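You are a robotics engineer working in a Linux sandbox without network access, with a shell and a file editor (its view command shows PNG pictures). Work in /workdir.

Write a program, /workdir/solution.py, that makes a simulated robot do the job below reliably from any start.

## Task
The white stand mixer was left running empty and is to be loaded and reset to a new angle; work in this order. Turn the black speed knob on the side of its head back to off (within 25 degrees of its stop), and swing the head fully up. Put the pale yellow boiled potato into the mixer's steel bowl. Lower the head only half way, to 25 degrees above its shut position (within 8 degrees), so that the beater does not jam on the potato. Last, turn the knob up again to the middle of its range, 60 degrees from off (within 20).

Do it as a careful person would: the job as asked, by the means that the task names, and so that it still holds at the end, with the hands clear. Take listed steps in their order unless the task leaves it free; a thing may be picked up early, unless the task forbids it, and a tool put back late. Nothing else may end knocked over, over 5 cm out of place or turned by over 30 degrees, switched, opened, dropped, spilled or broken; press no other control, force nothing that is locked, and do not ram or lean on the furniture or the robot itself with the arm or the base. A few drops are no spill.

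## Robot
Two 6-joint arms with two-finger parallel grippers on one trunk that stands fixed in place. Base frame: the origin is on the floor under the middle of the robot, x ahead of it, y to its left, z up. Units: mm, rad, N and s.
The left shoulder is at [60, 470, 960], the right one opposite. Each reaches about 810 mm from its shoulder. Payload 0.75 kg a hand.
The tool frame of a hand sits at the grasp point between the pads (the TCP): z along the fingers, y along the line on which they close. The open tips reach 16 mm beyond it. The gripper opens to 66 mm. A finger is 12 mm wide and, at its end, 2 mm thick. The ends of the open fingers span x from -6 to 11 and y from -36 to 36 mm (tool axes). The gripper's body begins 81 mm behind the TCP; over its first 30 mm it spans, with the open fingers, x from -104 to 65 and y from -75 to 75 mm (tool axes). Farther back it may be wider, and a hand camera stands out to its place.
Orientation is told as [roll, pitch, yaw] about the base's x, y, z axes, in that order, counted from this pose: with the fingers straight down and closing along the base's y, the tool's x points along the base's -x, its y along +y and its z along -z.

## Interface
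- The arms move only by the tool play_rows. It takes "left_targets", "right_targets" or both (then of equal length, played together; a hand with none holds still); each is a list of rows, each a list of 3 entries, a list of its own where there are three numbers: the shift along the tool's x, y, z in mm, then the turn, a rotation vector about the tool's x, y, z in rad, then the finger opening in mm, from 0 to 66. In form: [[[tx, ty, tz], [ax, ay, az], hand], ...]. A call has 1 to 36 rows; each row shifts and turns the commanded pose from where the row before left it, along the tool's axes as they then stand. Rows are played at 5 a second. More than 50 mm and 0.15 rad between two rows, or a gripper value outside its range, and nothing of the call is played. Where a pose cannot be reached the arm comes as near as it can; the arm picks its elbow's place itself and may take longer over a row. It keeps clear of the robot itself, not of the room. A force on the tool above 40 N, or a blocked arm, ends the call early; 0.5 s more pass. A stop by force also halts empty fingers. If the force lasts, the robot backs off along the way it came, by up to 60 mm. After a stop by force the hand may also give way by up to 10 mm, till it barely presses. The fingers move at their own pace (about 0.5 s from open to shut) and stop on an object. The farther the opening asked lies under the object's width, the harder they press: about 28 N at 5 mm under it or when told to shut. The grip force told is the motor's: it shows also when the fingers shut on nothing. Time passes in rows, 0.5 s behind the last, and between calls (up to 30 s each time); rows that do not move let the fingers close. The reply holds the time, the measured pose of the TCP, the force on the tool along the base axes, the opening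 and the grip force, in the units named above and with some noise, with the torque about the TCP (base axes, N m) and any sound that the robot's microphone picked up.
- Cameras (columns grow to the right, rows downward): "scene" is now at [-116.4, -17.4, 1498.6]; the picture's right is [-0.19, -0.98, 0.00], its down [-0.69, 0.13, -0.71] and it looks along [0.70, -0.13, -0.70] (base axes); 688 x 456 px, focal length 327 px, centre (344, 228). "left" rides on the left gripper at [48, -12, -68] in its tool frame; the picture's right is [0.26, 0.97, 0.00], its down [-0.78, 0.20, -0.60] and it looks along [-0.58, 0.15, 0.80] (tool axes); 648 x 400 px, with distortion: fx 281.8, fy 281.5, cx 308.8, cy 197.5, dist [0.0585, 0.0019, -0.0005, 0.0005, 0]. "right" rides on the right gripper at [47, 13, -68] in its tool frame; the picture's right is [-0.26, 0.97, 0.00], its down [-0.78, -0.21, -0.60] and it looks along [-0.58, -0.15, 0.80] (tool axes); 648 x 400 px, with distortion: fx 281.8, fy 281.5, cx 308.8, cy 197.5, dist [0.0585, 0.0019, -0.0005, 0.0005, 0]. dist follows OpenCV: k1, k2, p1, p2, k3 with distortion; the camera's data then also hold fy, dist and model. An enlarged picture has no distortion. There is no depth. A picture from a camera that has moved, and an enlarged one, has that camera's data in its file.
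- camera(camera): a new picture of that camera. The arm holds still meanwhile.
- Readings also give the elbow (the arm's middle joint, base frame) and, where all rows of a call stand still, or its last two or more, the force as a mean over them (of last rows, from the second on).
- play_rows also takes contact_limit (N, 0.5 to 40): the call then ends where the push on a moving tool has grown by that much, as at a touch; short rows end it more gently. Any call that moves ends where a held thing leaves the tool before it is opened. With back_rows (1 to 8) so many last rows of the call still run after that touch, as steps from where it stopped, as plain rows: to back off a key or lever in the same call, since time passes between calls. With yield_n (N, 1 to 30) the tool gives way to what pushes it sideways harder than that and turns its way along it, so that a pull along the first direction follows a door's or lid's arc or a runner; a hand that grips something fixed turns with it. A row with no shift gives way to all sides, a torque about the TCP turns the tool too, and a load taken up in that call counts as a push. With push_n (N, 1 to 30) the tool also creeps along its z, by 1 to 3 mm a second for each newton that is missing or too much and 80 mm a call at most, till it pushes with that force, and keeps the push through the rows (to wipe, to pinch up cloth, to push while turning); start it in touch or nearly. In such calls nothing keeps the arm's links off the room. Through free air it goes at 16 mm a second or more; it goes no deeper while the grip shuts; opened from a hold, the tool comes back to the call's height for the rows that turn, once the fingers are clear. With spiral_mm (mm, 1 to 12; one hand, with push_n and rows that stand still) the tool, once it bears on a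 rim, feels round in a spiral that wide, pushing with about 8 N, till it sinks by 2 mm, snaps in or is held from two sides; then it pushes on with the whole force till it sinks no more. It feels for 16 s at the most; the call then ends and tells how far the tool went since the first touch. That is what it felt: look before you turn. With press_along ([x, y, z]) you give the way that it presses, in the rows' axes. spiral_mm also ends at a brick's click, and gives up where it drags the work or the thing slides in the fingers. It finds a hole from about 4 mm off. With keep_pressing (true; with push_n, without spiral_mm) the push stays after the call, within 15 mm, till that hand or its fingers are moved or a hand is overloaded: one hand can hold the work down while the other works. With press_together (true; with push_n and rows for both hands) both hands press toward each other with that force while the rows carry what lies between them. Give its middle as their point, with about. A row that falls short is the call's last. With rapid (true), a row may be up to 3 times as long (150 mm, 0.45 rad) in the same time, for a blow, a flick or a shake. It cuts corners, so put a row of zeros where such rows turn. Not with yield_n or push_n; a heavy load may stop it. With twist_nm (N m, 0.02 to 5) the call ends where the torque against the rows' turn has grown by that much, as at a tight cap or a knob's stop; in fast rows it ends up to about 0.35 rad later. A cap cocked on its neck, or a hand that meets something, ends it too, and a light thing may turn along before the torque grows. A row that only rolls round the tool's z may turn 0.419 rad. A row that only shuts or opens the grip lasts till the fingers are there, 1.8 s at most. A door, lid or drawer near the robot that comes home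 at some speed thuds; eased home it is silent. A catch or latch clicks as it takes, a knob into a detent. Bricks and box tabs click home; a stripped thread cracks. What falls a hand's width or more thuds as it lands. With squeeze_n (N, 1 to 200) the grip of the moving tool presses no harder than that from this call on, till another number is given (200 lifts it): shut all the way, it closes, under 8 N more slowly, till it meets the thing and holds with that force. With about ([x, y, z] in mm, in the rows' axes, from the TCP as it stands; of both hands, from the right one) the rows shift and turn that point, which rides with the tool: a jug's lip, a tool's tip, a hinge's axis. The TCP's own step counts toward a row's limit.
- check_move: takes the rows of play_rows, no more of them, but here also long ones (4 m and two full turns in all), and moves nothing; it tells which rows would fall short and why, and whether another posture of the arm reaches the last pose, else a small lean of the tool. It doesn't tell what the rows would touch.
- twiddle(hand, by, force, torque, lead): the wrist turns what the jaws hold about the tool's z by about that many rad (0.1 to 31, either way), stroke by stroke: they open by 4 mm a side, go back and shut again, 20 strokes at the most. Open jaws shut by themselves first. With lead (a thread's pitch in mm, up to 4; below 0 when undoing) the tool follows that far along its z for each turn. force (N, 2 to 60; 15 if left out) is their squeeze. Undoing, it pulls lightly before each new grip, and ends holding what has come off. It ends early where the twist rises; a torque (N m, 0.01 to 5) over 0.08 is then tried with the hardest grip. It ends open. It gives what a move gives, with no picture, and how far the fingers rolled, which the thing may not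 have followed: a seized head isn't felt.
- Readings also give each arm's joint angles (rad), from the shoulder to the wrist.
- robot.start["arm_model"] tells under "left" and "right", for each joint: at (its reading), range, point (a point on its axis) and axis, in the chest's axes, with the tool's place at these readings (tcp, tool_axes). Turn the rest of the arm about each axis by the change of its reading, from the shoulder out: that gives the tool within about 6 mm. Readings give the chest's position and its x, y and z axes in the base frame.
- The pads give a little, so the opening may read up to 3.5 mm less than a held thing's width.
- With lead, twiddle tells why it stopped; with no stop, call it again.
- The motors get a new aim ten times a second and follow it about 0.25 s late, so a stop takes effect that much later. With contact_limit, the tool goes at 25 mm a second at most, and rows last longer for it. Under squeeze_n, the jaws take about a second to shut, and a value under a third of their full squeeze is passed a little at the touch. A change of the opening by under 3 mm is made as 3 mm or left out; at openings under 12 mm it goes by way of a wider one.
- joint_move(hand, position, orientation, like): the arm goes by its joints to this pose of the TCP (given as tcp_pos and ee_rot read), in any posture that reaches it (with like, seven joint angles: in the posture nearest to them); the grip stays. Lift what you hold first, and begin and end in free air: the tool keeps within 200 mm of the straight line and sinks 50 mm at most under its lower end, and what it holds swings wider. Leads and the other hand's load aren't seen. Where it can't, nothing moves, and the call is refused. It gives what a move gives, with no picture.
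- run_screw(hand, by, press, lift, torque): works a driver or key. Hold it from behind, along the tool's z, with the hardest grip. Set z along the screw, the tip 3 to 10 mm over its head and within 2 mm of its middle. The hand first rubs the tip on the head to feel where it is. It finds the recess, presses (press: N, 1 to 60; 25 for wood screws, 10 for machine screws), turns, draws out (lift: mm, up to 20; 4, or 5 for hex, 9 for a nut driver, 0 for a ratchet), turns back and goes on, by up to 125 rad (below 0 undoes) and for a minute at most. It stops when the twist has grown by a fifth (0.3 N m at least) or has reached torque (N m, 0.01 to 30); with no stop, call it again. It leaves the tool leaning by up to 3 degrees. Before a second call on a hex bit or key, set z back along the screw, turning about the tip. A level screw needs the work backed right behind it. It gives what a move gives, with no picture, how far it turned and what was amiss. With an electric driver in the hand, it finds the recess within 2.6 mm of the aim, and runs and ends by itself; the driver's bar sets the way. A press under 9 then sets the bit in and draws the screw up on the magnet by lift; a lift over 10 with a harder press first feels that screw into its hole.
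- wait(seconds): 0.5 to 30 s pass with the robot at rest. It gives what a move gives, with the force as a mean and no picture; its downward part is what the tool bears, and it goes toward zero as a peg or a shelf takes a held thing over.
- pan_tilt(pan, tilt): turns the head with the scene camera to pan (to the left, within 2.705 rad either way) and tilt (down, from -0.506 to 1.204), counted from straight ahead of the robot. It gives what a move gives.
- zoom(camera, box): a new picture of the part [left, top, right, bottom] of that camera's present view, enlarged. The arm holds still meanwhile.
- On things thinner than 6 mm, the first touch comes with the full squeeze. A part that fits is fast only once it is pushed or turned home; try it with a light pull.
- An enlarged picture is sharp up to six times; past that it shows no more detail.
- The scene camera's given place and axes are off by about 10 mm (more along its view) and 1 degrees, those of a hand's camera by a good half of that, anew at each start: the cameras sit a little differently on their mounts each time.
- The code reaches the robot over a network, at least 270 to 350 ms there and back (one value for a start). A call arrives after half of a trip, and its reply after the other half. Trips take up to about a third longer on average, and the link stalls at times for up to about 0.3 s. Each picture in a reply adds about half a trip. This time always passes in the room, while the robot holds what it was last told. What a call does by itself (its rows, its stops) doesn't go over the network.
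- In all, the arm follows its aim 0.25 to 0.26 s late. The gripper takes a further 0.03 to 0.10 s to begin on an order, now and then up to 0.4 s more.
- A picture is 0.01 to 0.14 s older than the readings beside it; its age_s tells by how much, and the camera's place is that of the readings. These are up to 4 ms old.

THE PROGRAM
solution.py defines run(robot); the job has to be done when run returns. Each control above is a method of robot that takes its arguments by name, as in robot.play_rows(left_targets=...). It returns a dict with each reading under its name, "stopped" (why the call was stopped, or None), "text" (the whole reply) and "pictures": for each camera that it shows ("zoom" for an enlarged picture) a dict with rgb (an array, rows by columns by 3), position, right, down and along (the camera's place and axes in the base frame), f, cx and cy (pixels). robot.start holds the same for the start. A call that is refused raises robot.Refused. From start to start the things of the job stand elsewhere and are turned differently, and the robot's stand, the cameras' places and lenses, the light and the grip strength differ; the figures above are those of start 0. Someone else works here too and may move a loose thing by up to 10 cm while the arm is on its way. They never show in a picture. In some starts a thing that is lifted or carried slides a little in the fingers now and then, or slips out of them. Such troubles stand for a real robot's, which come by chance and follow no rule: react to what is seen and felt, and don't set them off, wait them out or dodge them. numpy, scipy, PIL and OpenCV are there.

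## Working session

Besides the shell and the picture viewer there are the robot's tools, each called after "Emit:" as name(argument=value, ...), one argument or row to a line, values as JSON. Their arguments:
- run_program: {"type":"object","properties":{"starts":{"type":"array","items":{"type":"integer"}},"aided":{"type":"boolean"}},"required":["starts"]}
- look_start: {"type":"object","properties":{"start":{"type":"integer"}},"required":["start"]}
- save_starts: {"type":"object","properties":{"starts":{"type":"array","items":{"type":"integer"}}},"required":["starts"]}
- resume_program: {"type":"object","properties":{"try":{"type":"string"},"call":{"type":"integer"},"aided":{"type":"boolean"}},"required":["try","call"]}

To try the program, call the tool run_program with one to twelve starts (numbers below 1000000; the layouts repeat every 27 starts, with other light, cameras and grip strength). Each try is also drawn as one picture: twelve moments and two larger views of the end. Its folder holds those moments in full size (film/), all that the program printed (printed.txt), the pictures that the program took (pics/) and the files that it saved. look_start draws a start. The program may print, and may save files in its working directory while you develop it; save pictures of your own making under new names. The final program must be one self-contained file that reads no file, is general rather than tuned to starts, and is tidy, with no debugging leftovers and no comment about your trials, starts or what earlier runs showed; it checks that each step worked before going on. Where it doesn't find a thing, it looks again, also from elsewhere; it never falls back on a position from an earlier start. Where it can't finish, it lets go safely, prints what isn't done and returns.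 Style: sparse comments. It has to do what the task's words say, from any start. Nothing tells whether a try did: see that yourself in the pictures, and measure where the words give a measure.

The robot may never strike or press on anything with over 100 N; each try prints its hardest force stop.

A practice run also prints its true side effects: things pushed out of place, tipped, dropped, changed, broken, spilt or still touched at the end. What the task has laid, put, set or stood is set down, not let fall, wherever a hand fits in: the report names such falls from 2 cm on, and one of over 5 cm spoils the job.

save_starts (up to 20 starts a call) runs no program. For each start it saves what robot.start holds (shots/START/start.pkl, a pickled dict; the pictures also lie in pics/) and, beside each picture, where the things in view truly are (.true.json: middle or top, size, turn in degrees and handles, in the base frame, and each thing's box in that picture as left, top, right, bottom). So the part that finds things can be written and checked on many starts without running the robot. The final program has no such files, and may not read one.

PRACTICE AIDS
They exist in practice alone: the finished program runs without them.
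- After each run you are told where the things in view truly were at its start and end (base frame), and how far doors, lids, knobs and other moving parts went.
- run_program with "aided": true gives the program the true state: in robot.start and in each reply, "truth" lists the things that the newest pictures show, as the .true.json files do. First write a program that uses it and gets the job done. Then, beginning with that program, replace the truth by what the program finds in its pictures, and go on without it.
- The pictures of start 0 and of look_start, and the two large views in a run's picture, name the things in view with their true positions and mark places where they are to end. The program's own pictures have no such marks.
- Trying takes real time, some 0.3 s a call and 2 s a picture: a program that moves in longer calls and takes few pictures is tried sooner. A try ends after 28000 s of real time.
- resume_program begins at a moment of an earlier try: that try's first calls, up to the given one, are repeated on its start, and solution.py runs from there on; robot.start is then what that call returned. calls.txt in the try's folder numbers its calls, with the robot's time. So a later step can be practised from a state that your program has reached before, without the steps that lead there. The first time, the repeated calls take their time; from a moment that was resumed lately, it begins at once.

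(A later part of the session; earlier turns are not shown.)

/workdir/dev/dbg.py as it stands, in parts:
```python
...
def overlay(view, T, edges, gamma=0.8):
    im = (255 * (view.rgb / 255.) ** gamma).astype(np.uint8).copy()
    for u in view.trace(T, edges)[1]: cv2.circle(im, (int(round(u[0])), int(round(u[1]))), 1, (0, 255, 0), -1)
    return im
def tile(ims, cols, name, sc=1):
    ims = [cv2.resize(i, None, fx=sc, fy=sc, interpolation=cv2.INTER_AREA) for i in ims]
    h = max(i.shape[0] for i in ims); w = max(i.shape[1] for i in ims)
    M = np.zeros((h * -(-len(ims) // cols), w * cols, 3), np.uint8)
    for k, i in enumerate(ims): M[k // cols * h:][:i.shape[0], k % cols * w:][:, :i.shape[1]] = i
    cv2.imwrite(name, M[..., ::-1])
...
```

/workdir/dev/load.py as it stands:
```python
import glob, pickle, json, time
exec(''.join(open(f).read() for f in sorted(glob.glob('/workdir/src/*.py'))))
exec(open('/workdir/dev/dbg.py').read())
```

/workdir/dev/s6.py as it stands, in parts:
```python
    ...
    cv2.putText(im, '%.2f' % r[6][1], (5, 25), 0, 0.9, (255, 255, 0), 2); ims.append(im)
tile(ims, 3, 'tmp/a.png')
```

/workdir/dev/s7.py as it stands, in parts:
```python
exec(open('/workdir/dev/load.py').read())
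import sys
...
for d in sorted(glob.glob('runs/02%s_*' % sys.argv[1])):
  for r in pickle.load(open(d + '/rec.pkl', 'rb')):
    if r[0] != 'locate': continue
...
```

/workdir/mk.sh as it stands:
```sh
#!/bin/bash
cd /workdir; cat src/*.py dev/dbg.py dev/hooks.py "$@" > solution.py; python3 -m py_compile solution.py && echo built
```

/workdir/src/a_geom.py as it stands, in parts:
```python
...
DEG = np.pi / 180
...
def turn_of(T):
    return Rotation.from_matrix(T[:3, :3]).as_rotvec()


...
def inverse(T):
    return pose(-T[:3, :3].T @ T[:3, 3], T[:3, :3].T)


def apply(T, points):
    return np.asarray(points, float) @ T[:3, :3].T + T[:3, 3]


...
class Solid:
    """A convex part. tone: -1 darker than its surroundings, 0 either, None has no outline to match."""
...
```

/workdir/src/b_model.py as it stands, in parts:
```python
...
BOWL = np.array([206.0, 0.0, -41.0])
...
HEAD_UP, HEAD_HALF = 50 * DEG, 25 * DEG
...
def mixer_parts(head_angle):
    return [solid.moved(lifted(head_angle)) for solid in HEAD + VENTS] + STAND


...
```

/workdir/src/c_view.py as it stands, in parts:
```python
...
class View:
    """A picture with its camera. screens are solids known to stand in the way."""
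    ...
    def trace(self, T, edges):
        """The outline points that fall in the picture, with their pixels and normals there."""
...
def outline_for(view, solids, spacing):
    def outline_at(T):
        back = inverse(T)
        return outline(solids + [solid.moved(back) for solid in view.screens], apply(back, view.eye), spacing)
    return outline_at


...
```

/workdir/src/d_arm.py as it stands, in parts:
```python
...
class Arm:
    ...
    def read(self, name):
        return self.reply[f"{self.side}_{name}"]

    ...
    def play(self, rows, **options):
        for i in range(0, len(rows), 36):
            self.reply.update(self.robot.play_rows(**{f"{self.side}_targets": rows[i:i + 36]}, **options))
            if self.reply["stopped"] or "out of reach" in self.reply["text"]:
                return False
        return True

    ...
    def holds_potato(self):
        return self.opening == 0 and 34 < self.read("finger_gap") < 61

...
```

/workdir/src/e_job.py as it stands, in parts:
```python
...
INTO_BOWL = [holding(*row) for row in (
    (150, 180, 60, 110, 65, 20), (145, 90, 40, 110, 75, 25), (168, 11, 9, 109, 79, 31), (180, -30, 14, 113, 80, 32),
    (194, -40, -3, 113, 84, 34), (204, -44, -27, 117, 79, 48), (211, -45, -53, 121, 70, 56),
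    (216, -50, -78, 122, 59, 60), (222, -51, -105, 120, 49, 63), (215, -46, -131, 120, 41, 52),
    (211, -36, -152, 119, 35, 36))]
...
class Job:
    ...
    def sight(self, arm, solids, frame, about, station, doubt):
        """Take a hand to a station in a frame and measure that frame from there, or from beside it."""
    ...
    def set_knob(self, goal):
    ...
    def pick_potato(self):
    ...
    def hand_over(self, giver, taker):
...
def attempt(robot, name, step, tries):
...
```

Emit:
run_program(
  starts=[150,151,152,153,154,155,156,157,158,159,160,161],
)

```text
start 150: the program ran to its end; ended at 324 s after 167 calls; force stops 1, the hardest at 40 N; side effects: none; picture: runs/027_start150/film.png
truly, at the start (base frame, mm): stand mixer speed dial middle [539.0, -161.0, 1048.0], turned to 60.0 degrees (shut 0.0, open 120.0); stand mixer head middle [538.0, -57.0, 1046.0], turned to -0.0 degrees (shut 0.0, open 50.0); boiled potato middle [633.0, 279.0, 781.0], turned 42.0 degrees; mixer bowl middle [468.0, -13.0, 876.0], turned -135.0 degrees
truly, at the end (base frame, mm): stand mixer speed dial middle [560.0, -182.0, 1064.0], turned to 60.3 degrees (shut 0.0, open 120.0); stand mixer head middle [563.0, -82.0, 1094.0], turned to 25.7 degrees (shut 0.0, open 50.0); boiled potato middle [500.0, -26.0, 830.0], turned -13.0 degrees; mixer bowl middle [470.0, -16.0, 876.0], turned -142.0 degrees; stand mixer beater middle [464.0, 16.0, 990.0], turned to 15528.5 degrees (shut 0.0, open 180.0); stand mixer middle [530.0, -50.0, 872.0], turned -135.0 degrees
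truly, parts that move: stand mixer speed dial turns from 0 (shut) to 120 (open) degrees: 60 at the start, 0 to 60.8 on the way, 60.3 at the end; stand mixer head turns from 0 (shut) to 50 (open) degrees: -0 at the start, -0 to 50 on the way, 25.7 at the end; stand mixer beater turns from 0 (shut) to 180 (open) degrees: 5836.2 at the start, 5836.2 to 15528.5 on the way, 15528.5 at the end
Done.

start 151: the program ran to its end; ended at 291 s after 147 calls; force stops 1, the hardest at 40 N; side effects: none; picture: runs/027_start151/film.png
truly, at the start (base frame, mm): stand mixer speed dial middle [504.0, -196.0, 1048.0], turned to 60.0 degrees (shut 0.0, open 120.0); stand mixer head middle [503.0, -92.0, 1046.0], turned to -0.0 degrees (shut 0.0, open 50.0); boiled potato middle [619.0, 236.0, 781.0], turned -23.0 degrees; mixer bowl middle [433.0, -48.0, 876.0], turned -135.0 degrees
truly, at the end (base frame, mm): stand mixer speed dial middle [522.0, -215.0, 1063.0], turned to 60.0 degrees (shut 0.0, open 120.0); stand mixer head middle [525.0, -114.0, 1090.0], turned to 23.2 degrees (shut 0.0, open 50.0); boiled potato middle [458.0, -14.0, 831.0], turned -110.0 degrees; mixer bowl middle [433.0, -48.0, 876.0], turned -135.0 degrees; stand mixer beater middle [429.0, -19.0, 980.0], turned to 15179.3 degrees (shut 0.0, open 180.0); stand mixer middle [495.0, -85.0, 872.0], turned -135.0 degrees
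truly, parts that move: stand mixer speed dial turns from 0 (shut) to 120 (open) degrees: 60 at the start, -0 to 61.8 on the way, 60 at the end; stand mixer head turns from 0 (shut) to 50 (open) degrees: -0 at the start, -0 to 50 on the way, 23.2 at the end; stand mixer beater turns from 0 (shut) to 180 (open) degrees: 5940.6 at the start, 5940.6 to 15179.3 on the way, 15179.3 at the end
Done.

start 152: the program ran to its end; ended at 468 s after 237 calls; force stops 6, the hardest at 40 N; side effects: cake mixer bowl tipped; cake mixer bowl was pushed out of place; boiled potato was let fall 4 cm into its place; picture: runs/027_start152/film.png
truly, at the start (base frame, mm): stand mixer speed dial middle [539.0, -232.0, 1048.0], turned to 60.0 degrees (shut 0.0, open 120.0); stand mixer head middle [538.0, -128.0, 1046.0], turned to -0.0 degrees (shut 0.0, open 50.0); boiled potato middle [554.0, 130.0, 781.0], turned -135.0 degrees; mixer bowl middle [468.0, -84.0, 876.0], turned -135.0 degrees
truly, at the end (base frame, mm): stand mixer speed dial middle [560.0, -253.0, 1064.0], turned to 59.9 degrees (shut 0.0, open 120.0); stand mixer head middle [564.0, -154.0, 1095.0], turned to 26.5 degrees (shut 0.0, open 50.0); boiled potato middle [497.0, -37.0, 825.0], turned 106.0 degrees; mixer bowl middle [546.0, 99.0, 855.0], turned -109.0 degrees; stand mixer beater middle [464.0, -54.0, 993.0], turned to 14639.9 degrees (shut 0.0, open 180.0); stand mixer middle [530.0, -120.0, 872.0], turned -135.0 degrees
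truly, parts that move: stand mixer speed dial turns from 0 (shut) to 120 (open) degrees: 60 at the start, -0 to 60 on the way, 59.9 at the end; stand mixer head turns from 0 (shut) to 50 (open) degrees: -0 at the start, -0 to 50 on the way, 26.5 at the end; stand mixer beater turns from 0 (shut) to 180 (open) degrees: 5919 at the start, 5919 to 14639.9 on the way, 14639.9 at the end
Trying to put the potato into the bowl: the potato is not where it was
Trying to put the potato into the bowl: the right hand stopped 18 mm short
Trying to put the potato into the bowl: the right hand stopped 19 mm short
Trying to put the potato into the bowl: the right hand stopped 12 mm short
Trying to put the potato into the bowl: the right hand stopped 19 mm short
Done.

start 153: the program ran to its end; ended at 281 s after 146 calls; force stops 0; side effects: none; picture: runs/027_start153/film.png
truly, at the start (base frame, mm): stand mixer speed dial middle [539.0, -232.0, 1048.0], turned to 60.0 degrees (shut 0.0, open 120.0); stand mixer head middle [538.0, -128.0, 1046.0], turned to -0.0 degrees (shut 0.0, open 50.0); boiled potato middle [698.0, 183.0, 781.0], turned 151.0 degrees; mixer bowl middle [468.0, -84.0, 876.0], turned -135.0 degrees
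truly, at the end (base frame, mm): stand mixer speed dial middle [558.0, -250.0, 1063.0], turned to 60.1 degrees (shut 0.0, open 120.0); stand mixer head middle [560.0, -150.0, 1090.0], turned to 23.4 degrees (shut 0.0, open 50.0); boiled potato middle [505.0, -57.0, 830.0], turned 97.0 degrees; mixer bowl middle [468.0, -84.0, 876.0], turned -135.0 degrees; stand mixer beater middle [465.0, -54.0, 981.0], turned to 15636.5 degrees (shut 0.0, open 180.0); stand mixer middle [530.0, -120.0, 872.0], turned -135.0 degrees
truly, parts that move: stand mixer speed dial turns from 0 (shut) to 120 (open) degrees: 60 at the start, -0 to 61.3 on the way, 60.1 at the end; stand mixer head turns from 0 (shut) to 50 (open) degrees: -0 at the start, -0 to 50 on the way, 23.4 at the end; stand mixer beater turns from 0 (shut) to 180 (open) degrees: 5796.6 at the start, 5796.6 to 15636.5 on the way, 15636.5 at the end
Done.

start 154: the program ran to its end; ended at 349 s after 170 calls; force stops 1, the hardest at 40 N; side effects: none; picture: runs/027_start154/film.png
truly, at the start (base frame, mm): stand mixer speed dial middle [539.0, -161.0, 1048.0], turned to 60.0 degrees (shut 0.0, open 120.0); stand mixer head middle [538.0, -57.0, 1046.0], turned to -0.0 degrees (shut 0.0, open 50.0); boiled potato middle [637.0, 245.0, 781.0], turned 132.0 degrees; mixer bowl middle [468.0, -13.0, 876.0], turned -135.0 degrees
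truly, at the end (base frame, mm): stand mixer speed dial middle [556.0, -178.0, 1063.0], turned to 59.8 degrees (shut 0.0, open 120.0); stand mixer head middle [559.0, -78.0, 1088.0], turned to 22.0 degrees (shut 0.0, open 50.0); boiled potato middle [506.0, 5.0, 831.0], turned 40.0 degrees; mixer bowl middle [468.0, -13.0, 876.0], turned -135.0 degrees; stand mixer beater middle [465.0, 16.0, 975.0], turned to 15477.2 degrees (shut 0.0, open 180.0); stand mixer middle [530.0, -50.0, 872.0], turned -135.0 degrees
truly, parts that move: stand mixer speed dial turns from 0 (shut) to 120 (open) degrees: 60 at the start, -0 to 62.7 on the way, 59.8 at the end; stand mixer head turns from 0 (shut) to 50 (open) degrees: -0 at the start, -0 to 50 on the way, 22 at the end; stand mixer beater turns from 0 (shut) to 180 (open) degrees: 6034.2 at the start, 6034.2 to 15477.2 on the way, 15477.2 at the end
Trying to put the potato into the bowl: the potato is not where it was
Done.

start 155: the program ran to its end; ended at 328 s after 167 calls; force stops 0; side effects: none; picture: runs/027_start155/film.png
truly, at the start (base frame, mm): stand mixer speed dial middle [539.0, -232.0, 1048.0], turned to 60.0 degrees (shut 0.0, open 120.0); stand mixer head middle [538.0, -128.0, 1046.0], turned to -0.0 degrees (shut 0.0, open 50.0); boiled potato middle [665.0, 216.0, 781.0], turned 12.0 degrees; mixer bowl middle [468.0, -84.0, 876.0], turned -135.0 degrees
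truly, at the end (base frame, mm): stand mixer speed dial middle [559.0, -252.0, 1064.0], turned to 60.1 degrees (shut 0.0, open 120.0); stand mixer head middle [562.0, -152.0, 1093.0], turned to 25.0 degrees (shut 0.0, open 50.0); boiled potato middle [505.0, -66.0, 831.0], turned 152.0 degrees; mixer bowl middle [468.0, -83.0, 876.0], turned -135.0 degrees; stand mixer beater middle [464.0, -54.0, 988.0], turned to 14743.7 degrees (shut 0.0, open 180.0); stand mixer middle [530.0, -120.0, 872.0], turned -135.0 degrees
truly, parts that move: stand mixer speed dial turns from 0 (shut) to 120 (open) degrees: 60 at the start, -0 to 61.3 on the way, 60.1 at the end; stand mixer head turns from 0 (shut) to 50 (open) degrees: -0 at the start, -0 to 50 on the way, 25 at the end; stand mixer beater turns from 0 (shut) to 180 (open) degrees: 5778.6 at the start, 5778.6 to 14743.7 on the way, 14743.7 at the end
Trying to put the potato into the bowl: the potato slipped out
Done.

start 156: the program ran to its end; ended at 312 s after 159 calls; force stops 2, the hardest at 40 N; side effects: none; picture: runs/027_start156/film.png
truly, at the start (base frame, mm): stand mixer speed dial middle [504.0, -196.0, 1048.0], turned to 60.0 degrees (shut 0.0, open 120.0); stand mixer head middle [503.0, -92.0, 1046.0], turned to -0.0 degrees (shut 0.0, open 50.0); boiled potato middle [593.0, 243.0, 781.0], turned 75.0 degrees; mixer bowl middle [433.0, -48.0, 876.0], turned -135.0 degrees
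truly, at the end (base frame, mm): stand mixer speed dial middle [524.0, -216.0, 1064.0], turned to 59.7 degrees (shut 0.0, open 120.0); stand mixer head middle [527.0, -116.0, 1093.0], turned to 24.8 degrees (shut 0.0, open 50.0); boiled potato middle [462.0, -35.0, 829.0], turned 21.0 degrees; mixer bowl middle [433.0, -48.0, 876.0], turned -135.0 degrees; stand mixer beater middle [429.0, -19.0, 987.0], turned to 14959.7 degrees (shut 0.0, open 180.0); stand mixer middle [495.0, -85.0, 872.0], turned -135.0 degrees
truly, parts that move: stand mixer speed dial turns from 0 (shut) to 120 (open) degrees: 60 at the start, -0 to 63.9 on the way, 59.7 at the end; stand mixer head turns from 0 (shut) to 50 (open) degrees: -0 at the start, -0 to 50 on the way, 24.8 at the end; stand mixer beater turns from 0 (shut) to 180 (open) degrees: 5688.6 at the start, 5688.6 to 14959.7 on the way, 14959.7 at the end
Done.

start 157: the program ran to its end; ended at 325 s after 168 calls; force stops 1, the hardest at 40 N; side effects: none; picture: runs/027_start157/film.png
truly, at the start (base frame, mm): stand mixer speed dial middle [574.0, -196.0, 1048.0], turned to 60.0 degrees (shut 0.0, open 120.0); stand mixer head middle [574.0, -92.0, 1046.0], turned to -0.0 degrees (shut 0.0, open 50.0); boiled potato middle [679.0, 195.0, 781.0], turned 48.0 degrees; mixer bowl middle [503.0, -48.0, 876.0], turned -135.0 degrees
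truly, at the end (base frame, mm): stand mixer speed dial middle [594.0, -216.0, 1064.0], turned to 60.3 degrees (shut 0.0, open 120.0); stand mixer head middle [597.0, -116.0, 1092.0], turned to 24.5 degrees (shut 0.0, open 50.0); boiled potato middle [516.0, -47.0, 829.0], turned 18.0 degrees; mixer bowl middle [503.0, -48.0, 876.0], turned -135.0 degrees; stand mixer beater middle [500.0, -19.0, 985.0], turned to 14549.3 degrees (shut 0.0, open 180.0); stand mixer middle [566.0, -85.0, 872.0], turned -135.0 degrees
truly, parts that move: stand mixer speed dial turns from 0 (shut) to 120 (open) degrees: 60 at the start, -0 to 60.6 on the way, 60.3 at the end; stand mixer head turns from 0 (shut) to 50 (open) degrees: -0 at the start, -0 to 50 on the way, 24.5 at the end; stand mixer beater turns from 0 (shut) to 180 (open) degrees: 5728.2 at the start, 5728.2 to 14549.3 on the way, 14549.3 at the end
Done.

start 158: the program ran to its end; ended at 286 s after 144 calls; force stops 0; side effects: none; picture: runs/027_start158/film.png
truly, at the start (base frame, mm): stand mixer speed dial middle [539.0, -232.0, 1048.0], turned to 60.0 degrees (shut 0.0, open 120.0); stand mixer head middle [538.0, -128.0, 1046.0], turned to -0.0 degrees (shut 0.0, open 50.0); boiled potato middle [649.0, 187.0, 781.0], turned 145.0 degrees; mixer bowl middle [468.0, -84.0, 876.0], turned -135.0 degrees
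truly, at the end (base frame, mm): stand mixer speed dial middle [557.0, -250.0, 1063.0], turned to 60.3 degrees (shut 0.0, open 120.0); stand mixer head middle [559.0, -149.0, 1089.0], turned to 22.5 degrees (shut 0.0, open 50.0); boiled potato middle [505.0, -64.0, 828.0], turned 72.0 degrees; mixer bowl middle [468.0, -84.0, 876.0], turned -135.0 degrees; stand mixer beater middle [465.0, -55.0, 978.0], turned to 15150.5 degrees (shut 0.0, open 180.0); stand mixer middle [530.0, -120.0, 872.0], turned -135.0 degrees
truly, parts that move: stand mixer speed dial turns from 0 (shut) to 120 (open) degrees: 60 at the start, -0 to 60.8 on the way, 60.3 at the end; stand mixer head turns from 0 (shut) to 50 (open) degrees: -0 at the start, -0 to 50 on the way, 22.5 at the end; stand mixer beater turns from 0 (shut) to 180 (open) degrees: 5991 at the start, 5991 to 15150.5 on the way, 15150.5 at the end
Done.

start 159: the program ran to its end; ended at 323 s after 160 calls; force stops 1, the hardest at 40 N; side effects: none; picture: runs/027_start159/film.png
truly, at the start (base frame, mm): stand mixer speed dial middle [539.0, -161.0, 1048.0], turned to 60.0 degrees (shut 0.0, open 120.0); stand mixer head middle [538.0, -57.0, 1046.0], turned to -0.0 degrees (shut 0.0, open 50.0); boiled potato middle [660.0, 199.0, 781.0], turned -129.0 degrees; mixer bowl middle [468.0, -13.0, 876.0], turned -135.0 degrees
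truly, at the end (base frame, mm): stand mixer speed dial middle [558.0, -180.0, 1063.0], turned to 60.1 degrees (shut 0.0, open 120.0); stand mixer head middle [560.0, -79.0, 1090.0], turned to 23.3 degrees (shut 0.0, open 50.0); boiled potato middle [499.0, 0.0, 829.0], turned -163.0 degrees; mixer bowl middle [468.0, -13.0, 876.0], turned -135.0 degrees; stand mixer beater middle [465.0, 16.0, 980.0], turned to 15193.7 degrees (shut 0.0, open 180.0); stand mixer middle [530.0, -50.0, 872.0], turned -135.0 degrees
truly, parts that move: stand mixer speed dial turns from 0 (shut) to 120 (open) degrees: 60 at the start, -0 to 61.5 on the way, 60.1 at the end; stand mixer head turns from 0 (shut) to 50 (open) degrees: -0 at the start, -0 to 49.9 on the way, 23.3 at the end; stand mixer beater turns from 0 (shut) to 180 (open) degrees: 5897.4 at the start, 5897.4 to 15193.7 on the way, 15193.7 at the end
Done.

start 160: the program ran to its end; ended at 278 s after 139 calls; force stops 0; side effects: none; picture: runs/027_start160/film.png
truly, at the start (base frame, mm): stand mixer speed dial middle [539.0, -232.0, 1048.0], turned to 60.0 degrees (shut 0.0, open 120.0); stand mixer head middle [538.0, -128.0, 1046.0], turned to -0.0 degrees (shut 0.0, open 50.0); boiled potato middle [669.0, 231.0, 781.0], turned -10.0 degrees; mixer bowl middle [468.0, -84.0, 876.0], turned -135.0 degrees
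truly, at the end (base frame, mm): stand mixer speed dial middle [559.0, -252.0, 1064.0], turned to 60.1 degrees (shut 0.0, open 120.0); stand mixer head middle [562.0, -152.0, 1093.0], turned to 25.0 degrees (shut 0.0, open 50.0); boiled potato middle [504.0, -57.0, 830.0], turned -93.0 degrees; mixer bowl middle [468.0, -84.0, 876.0], turned -135.0 degrees; stand mixer beater middle [464.0, -54.0, 987.0], turned to 15427.7 degrees (shut 0.0, open 180.0); stand mixer middle [530.0, -120.0, 872.0], turned -135.0 degrees
truly, parts that move: stand mixer speed dial turns from 0 (shut) to 120 (open) degrees: 60 at the start, -0 to 61.5 on the way, 60.1 at the end; stand mixer head turns from 0 (shut) to 50 (open) degrees: -0 at the start, -0 to 50 on the way, 25 at the end; stand mixer beater turns from 0 (shut) to 180 (open) degrees: 6016.2 at the start, 6016.2 to 15427.7 on the way, 15427.7 at the end
Done.

start 161: the program ran to its end; ended at 288 s after 138 calls; force stops 0; side effects: none; picture: runs/027_start161/film.png
truly, at the start (base frame, mm): stand mixer speed dial middle [504.0, -196.0, 1048.0], turned to 60.0 degrees (shut 0.0, open 120.0); stand mixer head middle [503.0, -92.0, 1046.0], turned to -0.0 degrees (shut 0.0, open 50.0); boiled potato middle [597.0, 187.0, 781.0], turned -86.0 degrees; mixer bowl middle [433.0, -48.0, 876.0], turned -135.0 degrees
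truly, at the end (base frame, mm): stand mixer speed dial middle [524.0, -217.0, 1064.0], turned to 60.2 degrees (shut 0.0, open 120.0); stand mixer head middle [527.0, -117.0, 1093.0], turned to 25.2 degrees (shut 0.0, open 50.0); boiled potato middle [465.0, -34.0, 829.0], turned -127.0 degrees; mixer bowl middle [433.0, -48.0, 876.0], turned -135.0 degrees; stand mixer beater middle [429.0, -19.0, 988.0], turned to 15535.7 degrees (shut 0.0, open 180.0); stand mixer middle [495.0, -85.0, 872.0], turned -135.0 degrees
truly, parts that move: stand mixer speed dial turns from 0 (shut) to 120 (open) degrees: 60 at the start, -0 to 61 on the way, 60.2 at the end; stand mixer head turns from 0 (shut) to 50 (open) degrees: -0 at the start, -0 to 50 on the way, 25.2 at the end; stand mixer beater turns from 0 (shut) to 180 (open) degrees: 5746.2 at the start, 5746.2 to 15535.7 on the way, 15535.7 at the end
Done.
```

View /workdir/runs/027_start152/film.png

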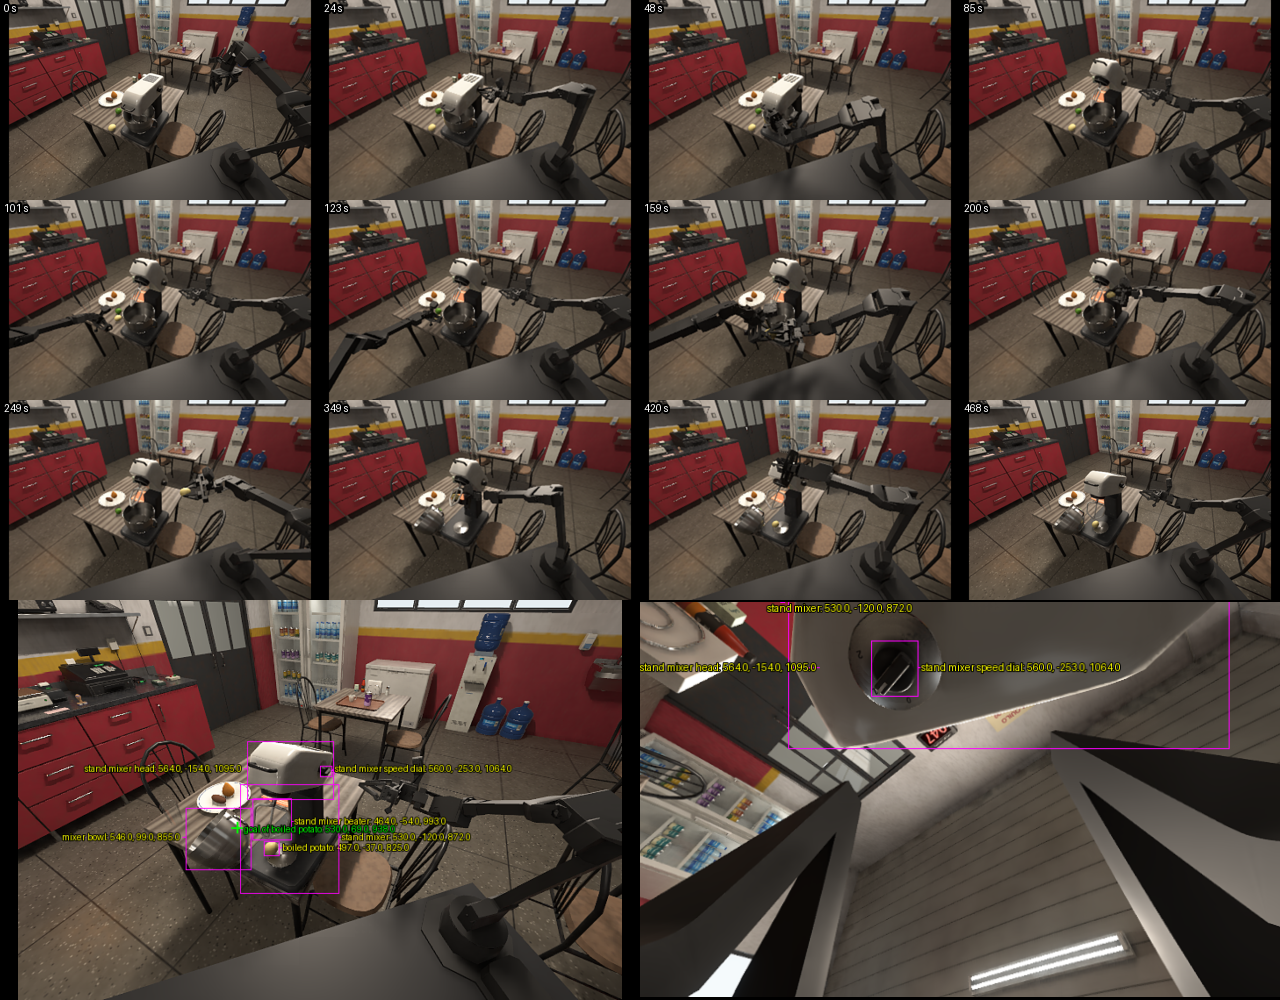

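```bash
cd /workdir && ls runs/027_start152 runs/027_start152/pics | grep -v json | tr '\n' ' '; sed -n 55,150p runs/027_start152/calls.txt | tr '\n' ';' | sed 's/play_rows/p/g; s/ s / /g'
```

```text
runs/027_start152: calls.txt film film.png pics printed.txt solution.py  runs/027_start152/pics: 000_left.png 000_right.png 000_scene.png 001_scene.png 006_right.png 009_right.png 016_right.png 024_right.png 026_right.png 056_scene.png 057_zoom.png 058_scene.png 060_left.png 064_left.png 066_left.png 072_scene.png 074_left.png 077_left.png 079_left.png 081_left.png 093_right.png 096_right.png 098_right.png 107_right.png 110_right.png 112_right.png 114_right.png 119_right.png 131_right.png 133_right.png 135_right.png 137_right.png 140_right.png 143_right.png 145_right.png 158_right.png 161_right.png 164_right.png 166_right.png 179_right.png 181_right.png 183_right.png 185_right.png 187_right.png 201_right.png 203_right.png 205_right.png 208_right.png 210_right.png 212_right.png 214_right.png 235_scene.png 236_zoom.png 239_right.png 241_right.png 258_scene.png 259_zoom.png 261_right.png 263_right.png 271_right.png 276_scene.png 277_zoom.png 55 107.0 p;56 107.3 camera;57 111.3 p;58 111.6 camera;59 115.7 p;60 116.0 camera;61 117.8 p;62 118.2 camera;63 120.4 p;64 120.7 camera;65 123.3 p;66 124.8 p;67 126.0 p;68 129.9 p;69 132.5 p;70 139.1 p;71 140.4 p;72 145.4 p;73 145.8 camera;74 148.8 p;75 149.1 camera;76 151.5 p;77 151.8 camera;78 154.3 p;79 158.6 p;80 160.4 p;81 163.1 p;82 167.7 p;83 171.8 p;84 172.1 camera;85 176.8 p;86 177.2 camera;87 180.7 p;88 181.0 camera;89 183.5 p;90 183.9 camera;91 186.0 p;92 187.4 p;93 188.9 p;94 189.2 camera;95 190.9 p;96 192.5 p;97 194.3 p;98 196.0 p;99 200.4 p;100 203.9 p;101 205.5 p;102 208.6 p;103 211.8 p;104 212.1 camera;105 214.3 p;106 214.7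 camera;107 218.6 p;108 218.9 camera;109 222.7 p;110 223.0 camera;111 225.7 p;112 226.0 camera;113 227.8 p;114 229.1 p;115 229.4 camera;116 232.1 p;117 232.4 camera;118 234.3 p;119 236.3 p;120 238.6 p;121 240.4 p;122 242.8 p;123 246.0 p;124 249.5 p;125 251.3 p;126 254.3 p;127 257.6 p;128 257.9 camera;129 263.2 p;130 263.5 camera;131 267.0 p;132 268.2 p;133 268.5 camera;134 271.2 p;135 271.5 camera;136 273.4 p;137 275.1 p;138 276.5 p;139 278.4 p;140 280.6 p;141 284.0 p;142 287.4 p;143 289.0 p;144 292.2 p;145 295.3 p;146 295.6 camera;147 300.7 p;148 301.0 camera;149 304.5 p;150 304.8 camera;
```

```bash
cd /workdir && python3 - <<'EOF'
exec(open('/workdir/dev/load.py').read())
ims=[]
for n in (96,98,107,110,112,114,119,131,133,135,137,140,143,145,158,161):
    im=cv2.imread(f'runs/027_start152/pics/{n:03d}_right.png')[...,::-1].copy(); im=(255*(im/255.)**0.7).astype(np.uint8); cv2.putText(im,str(n),(5,30),0,1,(255,255,0),2); ims.append(im)
tile(ims,4,'tmp/a.png',0.72)
EOF
```

```text
(no output)
```

View /workdir/tmp/a.png

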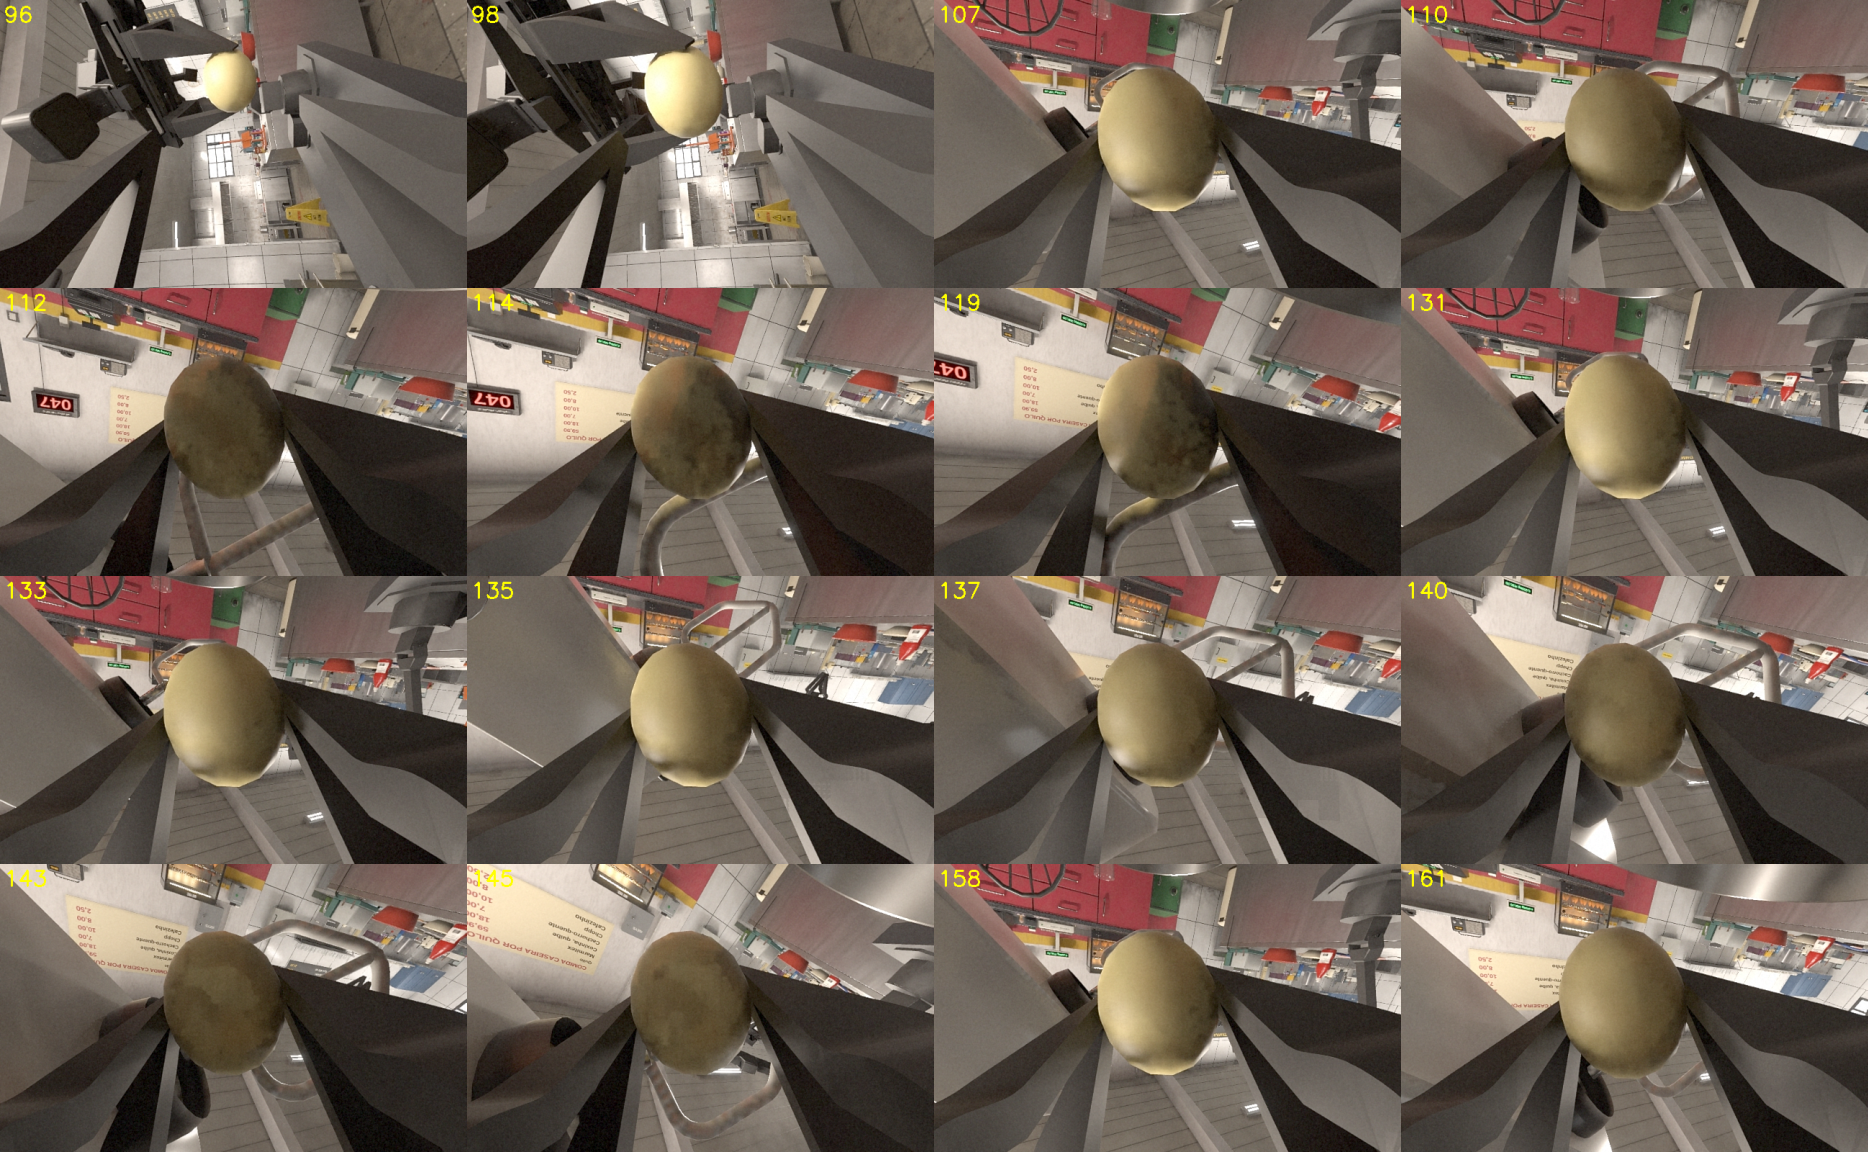

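```bash
cd /workdir && cat > dev/x2.py <<'EOF'
def MAIN(robot):
    job = Job(robot)
    for name, step, n in [("find", job.find_mixer, 2), ("ready", job.get_ready, 2), ("off", lambda: job.set_knob(0), 3), ("up", job.raise_head, 3)]:
        assert attempt(robot, name, step, n)
    def f():
        if not job.left.holds_potato(): job.pick_potato()
        job.hand_over(job.left, job.right)
    print(attempt(robot, 'pick', f, 4))
    print(job.mixer.tolist())
    job.sight(job.right, mixer_parts(HEAD_UP), job.mixer, BOWL, INTO_BOWL[0], 55)
EOF
./mk.sh dev/x2.py
```

```text
built
```

Emit:
run_program(
  starts=[152,150],
)

```text
start 152: the program ran to its end; ended at 149 s after 72 calls; force stops 0; side effects: boiled1 is still touched; picture: runs/028_start152/film.png
truly, at the start (base frame, mm): stand mixer speed dial middle [539.0, -232.0, 1048.0], turned to 60.0 degrees (shut 0.0, open 120.0); stand mixer head middle [538.0, -128.0, 1046.0], turned to -0.0 degrees (shut 0.0, open 50.0); boiled potato middle [554.0, 130.0, 781.0], turned -135.0 degrees; mixer bowl middle [468.0, -84.0, 876.0], turned -135.0 degrees
truly, at the end (base frame, mm): stand mixer speed dial middle [582.0, -275.0, 1066.0], turned to 0.0 degrees (shut 0.0, open 120.0); stand mixer head middle [599.0, -188.0, 1122.0], turned to 50.0 degrees (shut 0.0, open 50.0); boiled potato middle [384.0, -237.0, 1088.0], turned 123.0 degrees; mixer bowl middle [468.0, -84.0, 876.0], turned -135.0 degrees; stand mixer beater middle [478.0, -68.0, 1084.0], turned to 9929.9 degrees (shut 0.0, open 180.0); stand mixer middle [530.0, -120.0, 872.0], turned -135.0 degrees
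truly, parts that move: stand mixer speed dial turns from 0 (shut) to 120 (open) degrees: 60 at the start, -0 to 60 on the way, 0 at the end; stand mixer head turns from 0 (shut) to 50 (open) degrees: -0 at the start, -0 to 50 on the way, 50 at the end; stand mixer beater turns from 0 (shut) to 180 (open) degrees: 5519.4 at the start, 5519.4 to 9929.9 on the way, 9929.9 at the end
True
[[-0.7208986000445226, -0.6930405532534497, 0.0, 617.3765573268076], [0.6930405532534497, -0.7208986000445226,

start 150: the program ran to its end; ended at 181 s after 87 calls; force stops 1, the hardest at 40 N; side effects: boiled1 is still touched; picture: runs/028_start150/film.png
truly, at the start (base frame, mm): stand mixer speed dial middle [539.0, -161.0, 1048.0], turned to 60.0 degrees (shut 0.0, open 120.0); stand mixer head middle [538.0, -57.0, 1046.0], turned to -0.0 degrees (shut 0.0, open 50.0); boiled potato middle [633.0, 279.0, 781.0], turned 42.0 degrees; mixer bowl middle [468.0, -13.0, 876.0], turned -135.0 degrees
truly, at the end (base frame, mm): stand mixer speed dial middle [580.0, -202.0, 1067.0], turned to 0.0 degrees (shut 0.0, open 120.0); stand mixer head middle [595.0, -114.0, 1120.0], turned to 47.7 degrees (shut 0.0, open 50.0); boiled potato middle [392.0, -174.0, 1053.0], turned -91.0 degrees; mixer bowl middle [468.0, -13.0, 876.0], turned -135.0 degrees; stand mixer beater middle [476.0, 5.0, 1076.0], turned to 9922.7 degrees (shut 0.0, open 180.0); stand mixer middle [530.0, -50.0, 872.0], turned -135.0 degrees
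truly, parts that move: stand mixer speed dial turns from 0 (shut) to 120 (open) degrees: 60 at the start, -0 to 60 on the way, 0 at the end; stand mixer head turns from 0 (shut) to 50 (open) degrees: -0 at the start, -0 to 47.7 on the way, 47.7 at the end; stand mixer beater turns from 0 (shut) to 180 (open) degrees: 5533.8 at the start, 5533.8 to 9922.7 on the way, 9922.7 at the end
  !! right t 101.4 stopped in row 3 (right hand): the force on the tool passed its limit at 40 N (the readings
True
[[-0.7064259166228228, -0.7077869907843776, 0.0, 642.7216745028869], [0.7077869907843776, -0.7064259166228228,
```

```bash
cd /workdir && cut -c1-330 runs/028_start152/full.txt | tail -18; cut -c1-330 runs/028_start150/full.txt | grep -E "swing|head|!!"; tail -2 runs/028_start150/full.txt | cut -c1-100; cat > dev/s8.py <<'EOF'
exec(open('/workdir/dev/load.py').read())
def unslim(sl):
    v=View.__new__(View); v.__dict__.update(sl[0]); v.image=cv2.GaussianBlur(np.sqrt(v.rgb.astype(np.float32)/255),(0,0),0.9)
    v.screens=[Solid('s',None,p) for p in sl[1]]; return v
ims = []; rows = []
for d in sorted(glob.glob('runs/02[458]_*')):
    for r in pickle.load(open(d + '/rec.pkl', 'rb')):
        if r[0] == 'locate' and not r[2]:
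            v = unslim(r[1]); T = r[6][0]; P = mixer_parts(HEAD_UP)
            n = len(v.trace(T, outline_for(v, P, 3)(T))[0])
            D = inverse(r[3]) @ T
            print(d[5:], 'sup %.2f n %d' % (r[6][1], n), apply(D, BOWL) - BOWL, turn_of(D) / DEG, 'eye', apply(inverse(T), v.eye))
            im = overlay(v, T, outline_for(v, P, 3)(T))
            for u in v.trace(r[3], outline_for(v, P, 3)(r[3]))[1]: cv2.circle(im, tuple(u.astype(int).tolist()), 1, (255, 0, 0), -1)
            cv2.putText(im, d[5:], (5, 390), 0, 0.8, (255, 255, 0), 2); ims.append((r[6][1], im))
tile([i[1] for i in ims[-2:]] + [i[1] for i in sorted(ims[:-2], key=lambda i: i[0])[:3]] + [ims[0][1]], 3, 'tmp/a.png')
EOF
python3 dev/s8.py
```

```text
== swing t 72.5 peak F 29  gaps 66.0 10.8
 swing right 2.1/4.9/-20,-1,9 10.0/4.0/-16,-3,3 17.3/3.7/-15,-5,1 24.0/4.0/-16,-4,-2 30.9/4.1/-14,-5,-1 38.3/3.7/-13,-9,-0 44.3/3.0/-11,-15,3 47.5/2.3/-8,-15,-4 49.1/1.9/-9,-14,-5 50.7/1.4/-7,-14,6 52.1/1.1/-8,-18,11 52.6/1.6/-12,-20,17 52.6/0.9/-5,-12,-5
 #5 head sup 0.76 angle 49.3 [0.7 0.3 0.1 0.  0.  0.8]
 #6 potato (array([549.9, 141.5, 806. ]), array([-28.7, 172.3,  -5.2]), 62)
 #7 potato (array([552.9, 128.7, 779.5]), array([  3. , -12.8, -26.5]), 51)
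== choose_grasp t 89.8 peak F 18 (np.float64(130.31237172636673), 30, 0) gaps 66.0 65.7
 #8 potato (array([559. , 136.2, 783.2]), array([6.1, 7.5, 3.7]), 48)
 #9 potato (array([559.2, 136.1, 783.9]), array([ 0.2, -0.1,  0.7]), 46)
 grip left 47.1 6.7 t 106.0
== pick_potato t 114.6 peak F 19  gaps 47.1 65.7
 #10 potato (array([ 246.9,    4.6, 1023.2]), array([-12.9,   5.7, -16.7]), -155)
 #11 potato (array([ 247.8,    8.6, 1023.1]), array([ 0.9,  4. , -0.1]), 13)
 #12 potato (array([ 249.1,    6.8, 1024.2]), array([ 1.3, -1.8,  1.1]), 14)
 grip right 42.9 7.3 t 135.1
== hand_over t 144.2 peak F 15  gaps 66.0 42.9
True
[[-0.7208986000445226, -0.6930405532534497, 0.0, 617.3765573268076], [0.6930405532534497, -0.7208986000445226, 0.0, -206.7783688627945], [0.0, 0.0, 1.0, 1021.6635034353576], [0.0, 0.0, 0.0, 1.0]]
 #13 locate sup 0.48 [-48.8  33.6  37.4] [ 0.6 -4.2 -1.8]
== swing t 60.5 peak F 27  gaps 7.3 65.9
 swing left 3.4/3.6/-21,7,-2 10.8/3.2/-17,-1,-0 17.5/3.5/-18,11,1 23.9/3.6/-25,9,5 23.7/2.7/-17,-2,2
 #5 head sup 0.78 angle 23.7 [-1.   0.8 -0.8  0.   0.  -0.1]
  !! right t 101.4 stopped in row 3 (right hand): the force on the tool passed its limit at 40 N (the readings are from after the stop); the commanded pose is now the measured one [] F [11.5 14.4 14.7] q [0.92, 0.38, 0.0, 0.87, 2.38, -0.78, -0.2] time: 101.4|left_tcp_pos: [299.0, 469.6, 1162.6]|left_ee_rot: [-0.002, -0.005, 0.0]
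== swing t 101.4 peak F 35  gaps 65.9 10.8
 swing right 27.8/2.9/-14,-5,10 35.6/2.1/-12,-5,8 43.0/1.2/-12,-11,10 48.0/-0.6/-8,-18,28 49.4/-1.0/5,14,-18
 #8 head sup 0.82 angle 47.7 [ 0.9 -0.   0.8  0.   0.   0.5]
[[-0.7064259166228228, -0.7077869907843776, 0.0, 642.7216745028869], [0.7077869907843776, -0.7064259
 #17 locate sup 0.75 [-6.1 -8.3 -3.4] [0.4 0.2 0.1]
024_start114 sup 0.81 n 174 [-22.87   4.04  25.26] [-2.04 -5.38 -0.71] eye [145.88 246.4   35.28]
024_start116 sup 0.67 n 300 [17.9  22.73 11.35] [1.54 3.49 1.82] eye [ 99.72 241.33  24.12]
024_start117 sup 0.81 n 313 [27.84  8.55  9.54] [-0.4  -2.82  1.2 ] eye [ 94.02 257.14  48.74]
024_start119 sup 0.68 n 303 [ 14.02  18.7  -12.32] [0.34 4.25 2.4 ] eye [106.26 251.29  53.47]
024_start120 sup 0.85 n 269 [-1.63 -9.31 -7.14] [-0.71  1.34  1.33] eye [116.81 275.53  57.13]
024_start121 sup 0.80 n 176 [-8.78  7.28  5.88] [-3.15  0.67  0.83] eye [132.38 245.35  60.73]
024_start122 sup 0.89 n 178 [ 3.92 20.89 16.17] [ 0.77 -3.14 -0.84] eye [108.6  240.37  39.47]
024_start123 sup 0.90 n 236 [ -0.34 -12.8  -10.71] [ 0.66  0.9  -1.73] eye [109.56 267.27  46.29]
024_start124 sup 0.94 n 171 [ 15.17  -2.82 -19.86] [ 1.34 -4.    2.38] eye [121.53 266.21  68.37]
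024_start126 sup 0.74 n 218 [14.79  2.43  4.16] [-0.23 -3.56 -0.17] eye [109.21 248.04  49.17]
024_start129 sup 0.90 n 213 [  3.49   6.08 -15.38] [ 0.2  -0.37  0.43] eye [113.84 259.45  62.51]
025_start115 sup 0.89 n 133 [-20.11   9.1   36.94] [-0.12 -5.85 -3.75] eye [129.8  241.61  19.19]
025_start123 sup 0.90 n 243 [  0.78 -13.2  -10.21] [ 0.48  0.98 -1.77] eye [106.69 267.85  49.86]
025_start124 sup 0.95 n 173 [ 16.97  -4.55 -20.45] [ 1.27 -3.76  1.13] eye [113.74 265.42  68.3 ]
025_start140 sup 0.74 n 211 [10.82 16.01 15.29] [-2.62  4.81  2.2 ] eye [118.29 235.43  32.15]
025_start141 sup 0.79 n 303 [ 9.59  0.98 31.18] [-3.04 -4.83 -1.16] eye [101.8  266.61  34.46]
025_start142 sup 0.89 n 181 [-9.44 -3.52 12.66] [-1.11 -6.2  -3.67] eye [117.67 256.16  50.05]
025_start143 sup 0.79 n 302 [ 5.58  0.37 -7.97] [1.03 1.93 2.46] eye [121.91 270.17  39.99]
025_start144 sup 0.93 n 202 [-21.4    6.06  35.14] [-0.08 -2.97 -1.25] eye [134.07 250.71  16.87]
025_start145 sup 0.94 n 187 [-15.65 -12.91   7.29] [ 0.28 -3.55 -2.49] eye [126.67 265.12  39.91]
025_start146 sup 0.76 n 288 [ 31.94   4.35 -26.25] [0.86 4.18 4.47] eye [ 98.77 264.85  66.83]
025_start147 sup 0.95 n 134 [-12.39   4.97  -4.83] [-1.12  1.47  0.38] eye [128.43 250.72  60.54]
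025_start148 sup 0.69 n 302 [32.1  14.01 15.25] [-1.94  1.32  3.93] eye [108.89 247.56  33.95]
028_start150 sup 0.75 n 230 [-6.09 -8.33 -3.38] [0.41 0.19 0.08] eye [120.74 268.75  46.29]
028_start152 sup 0.48 n 144 [-48.77  33.6   37.36] [ 0.6  -4.21 -1.8 ] eye [162.24 219.95   8.64]
```

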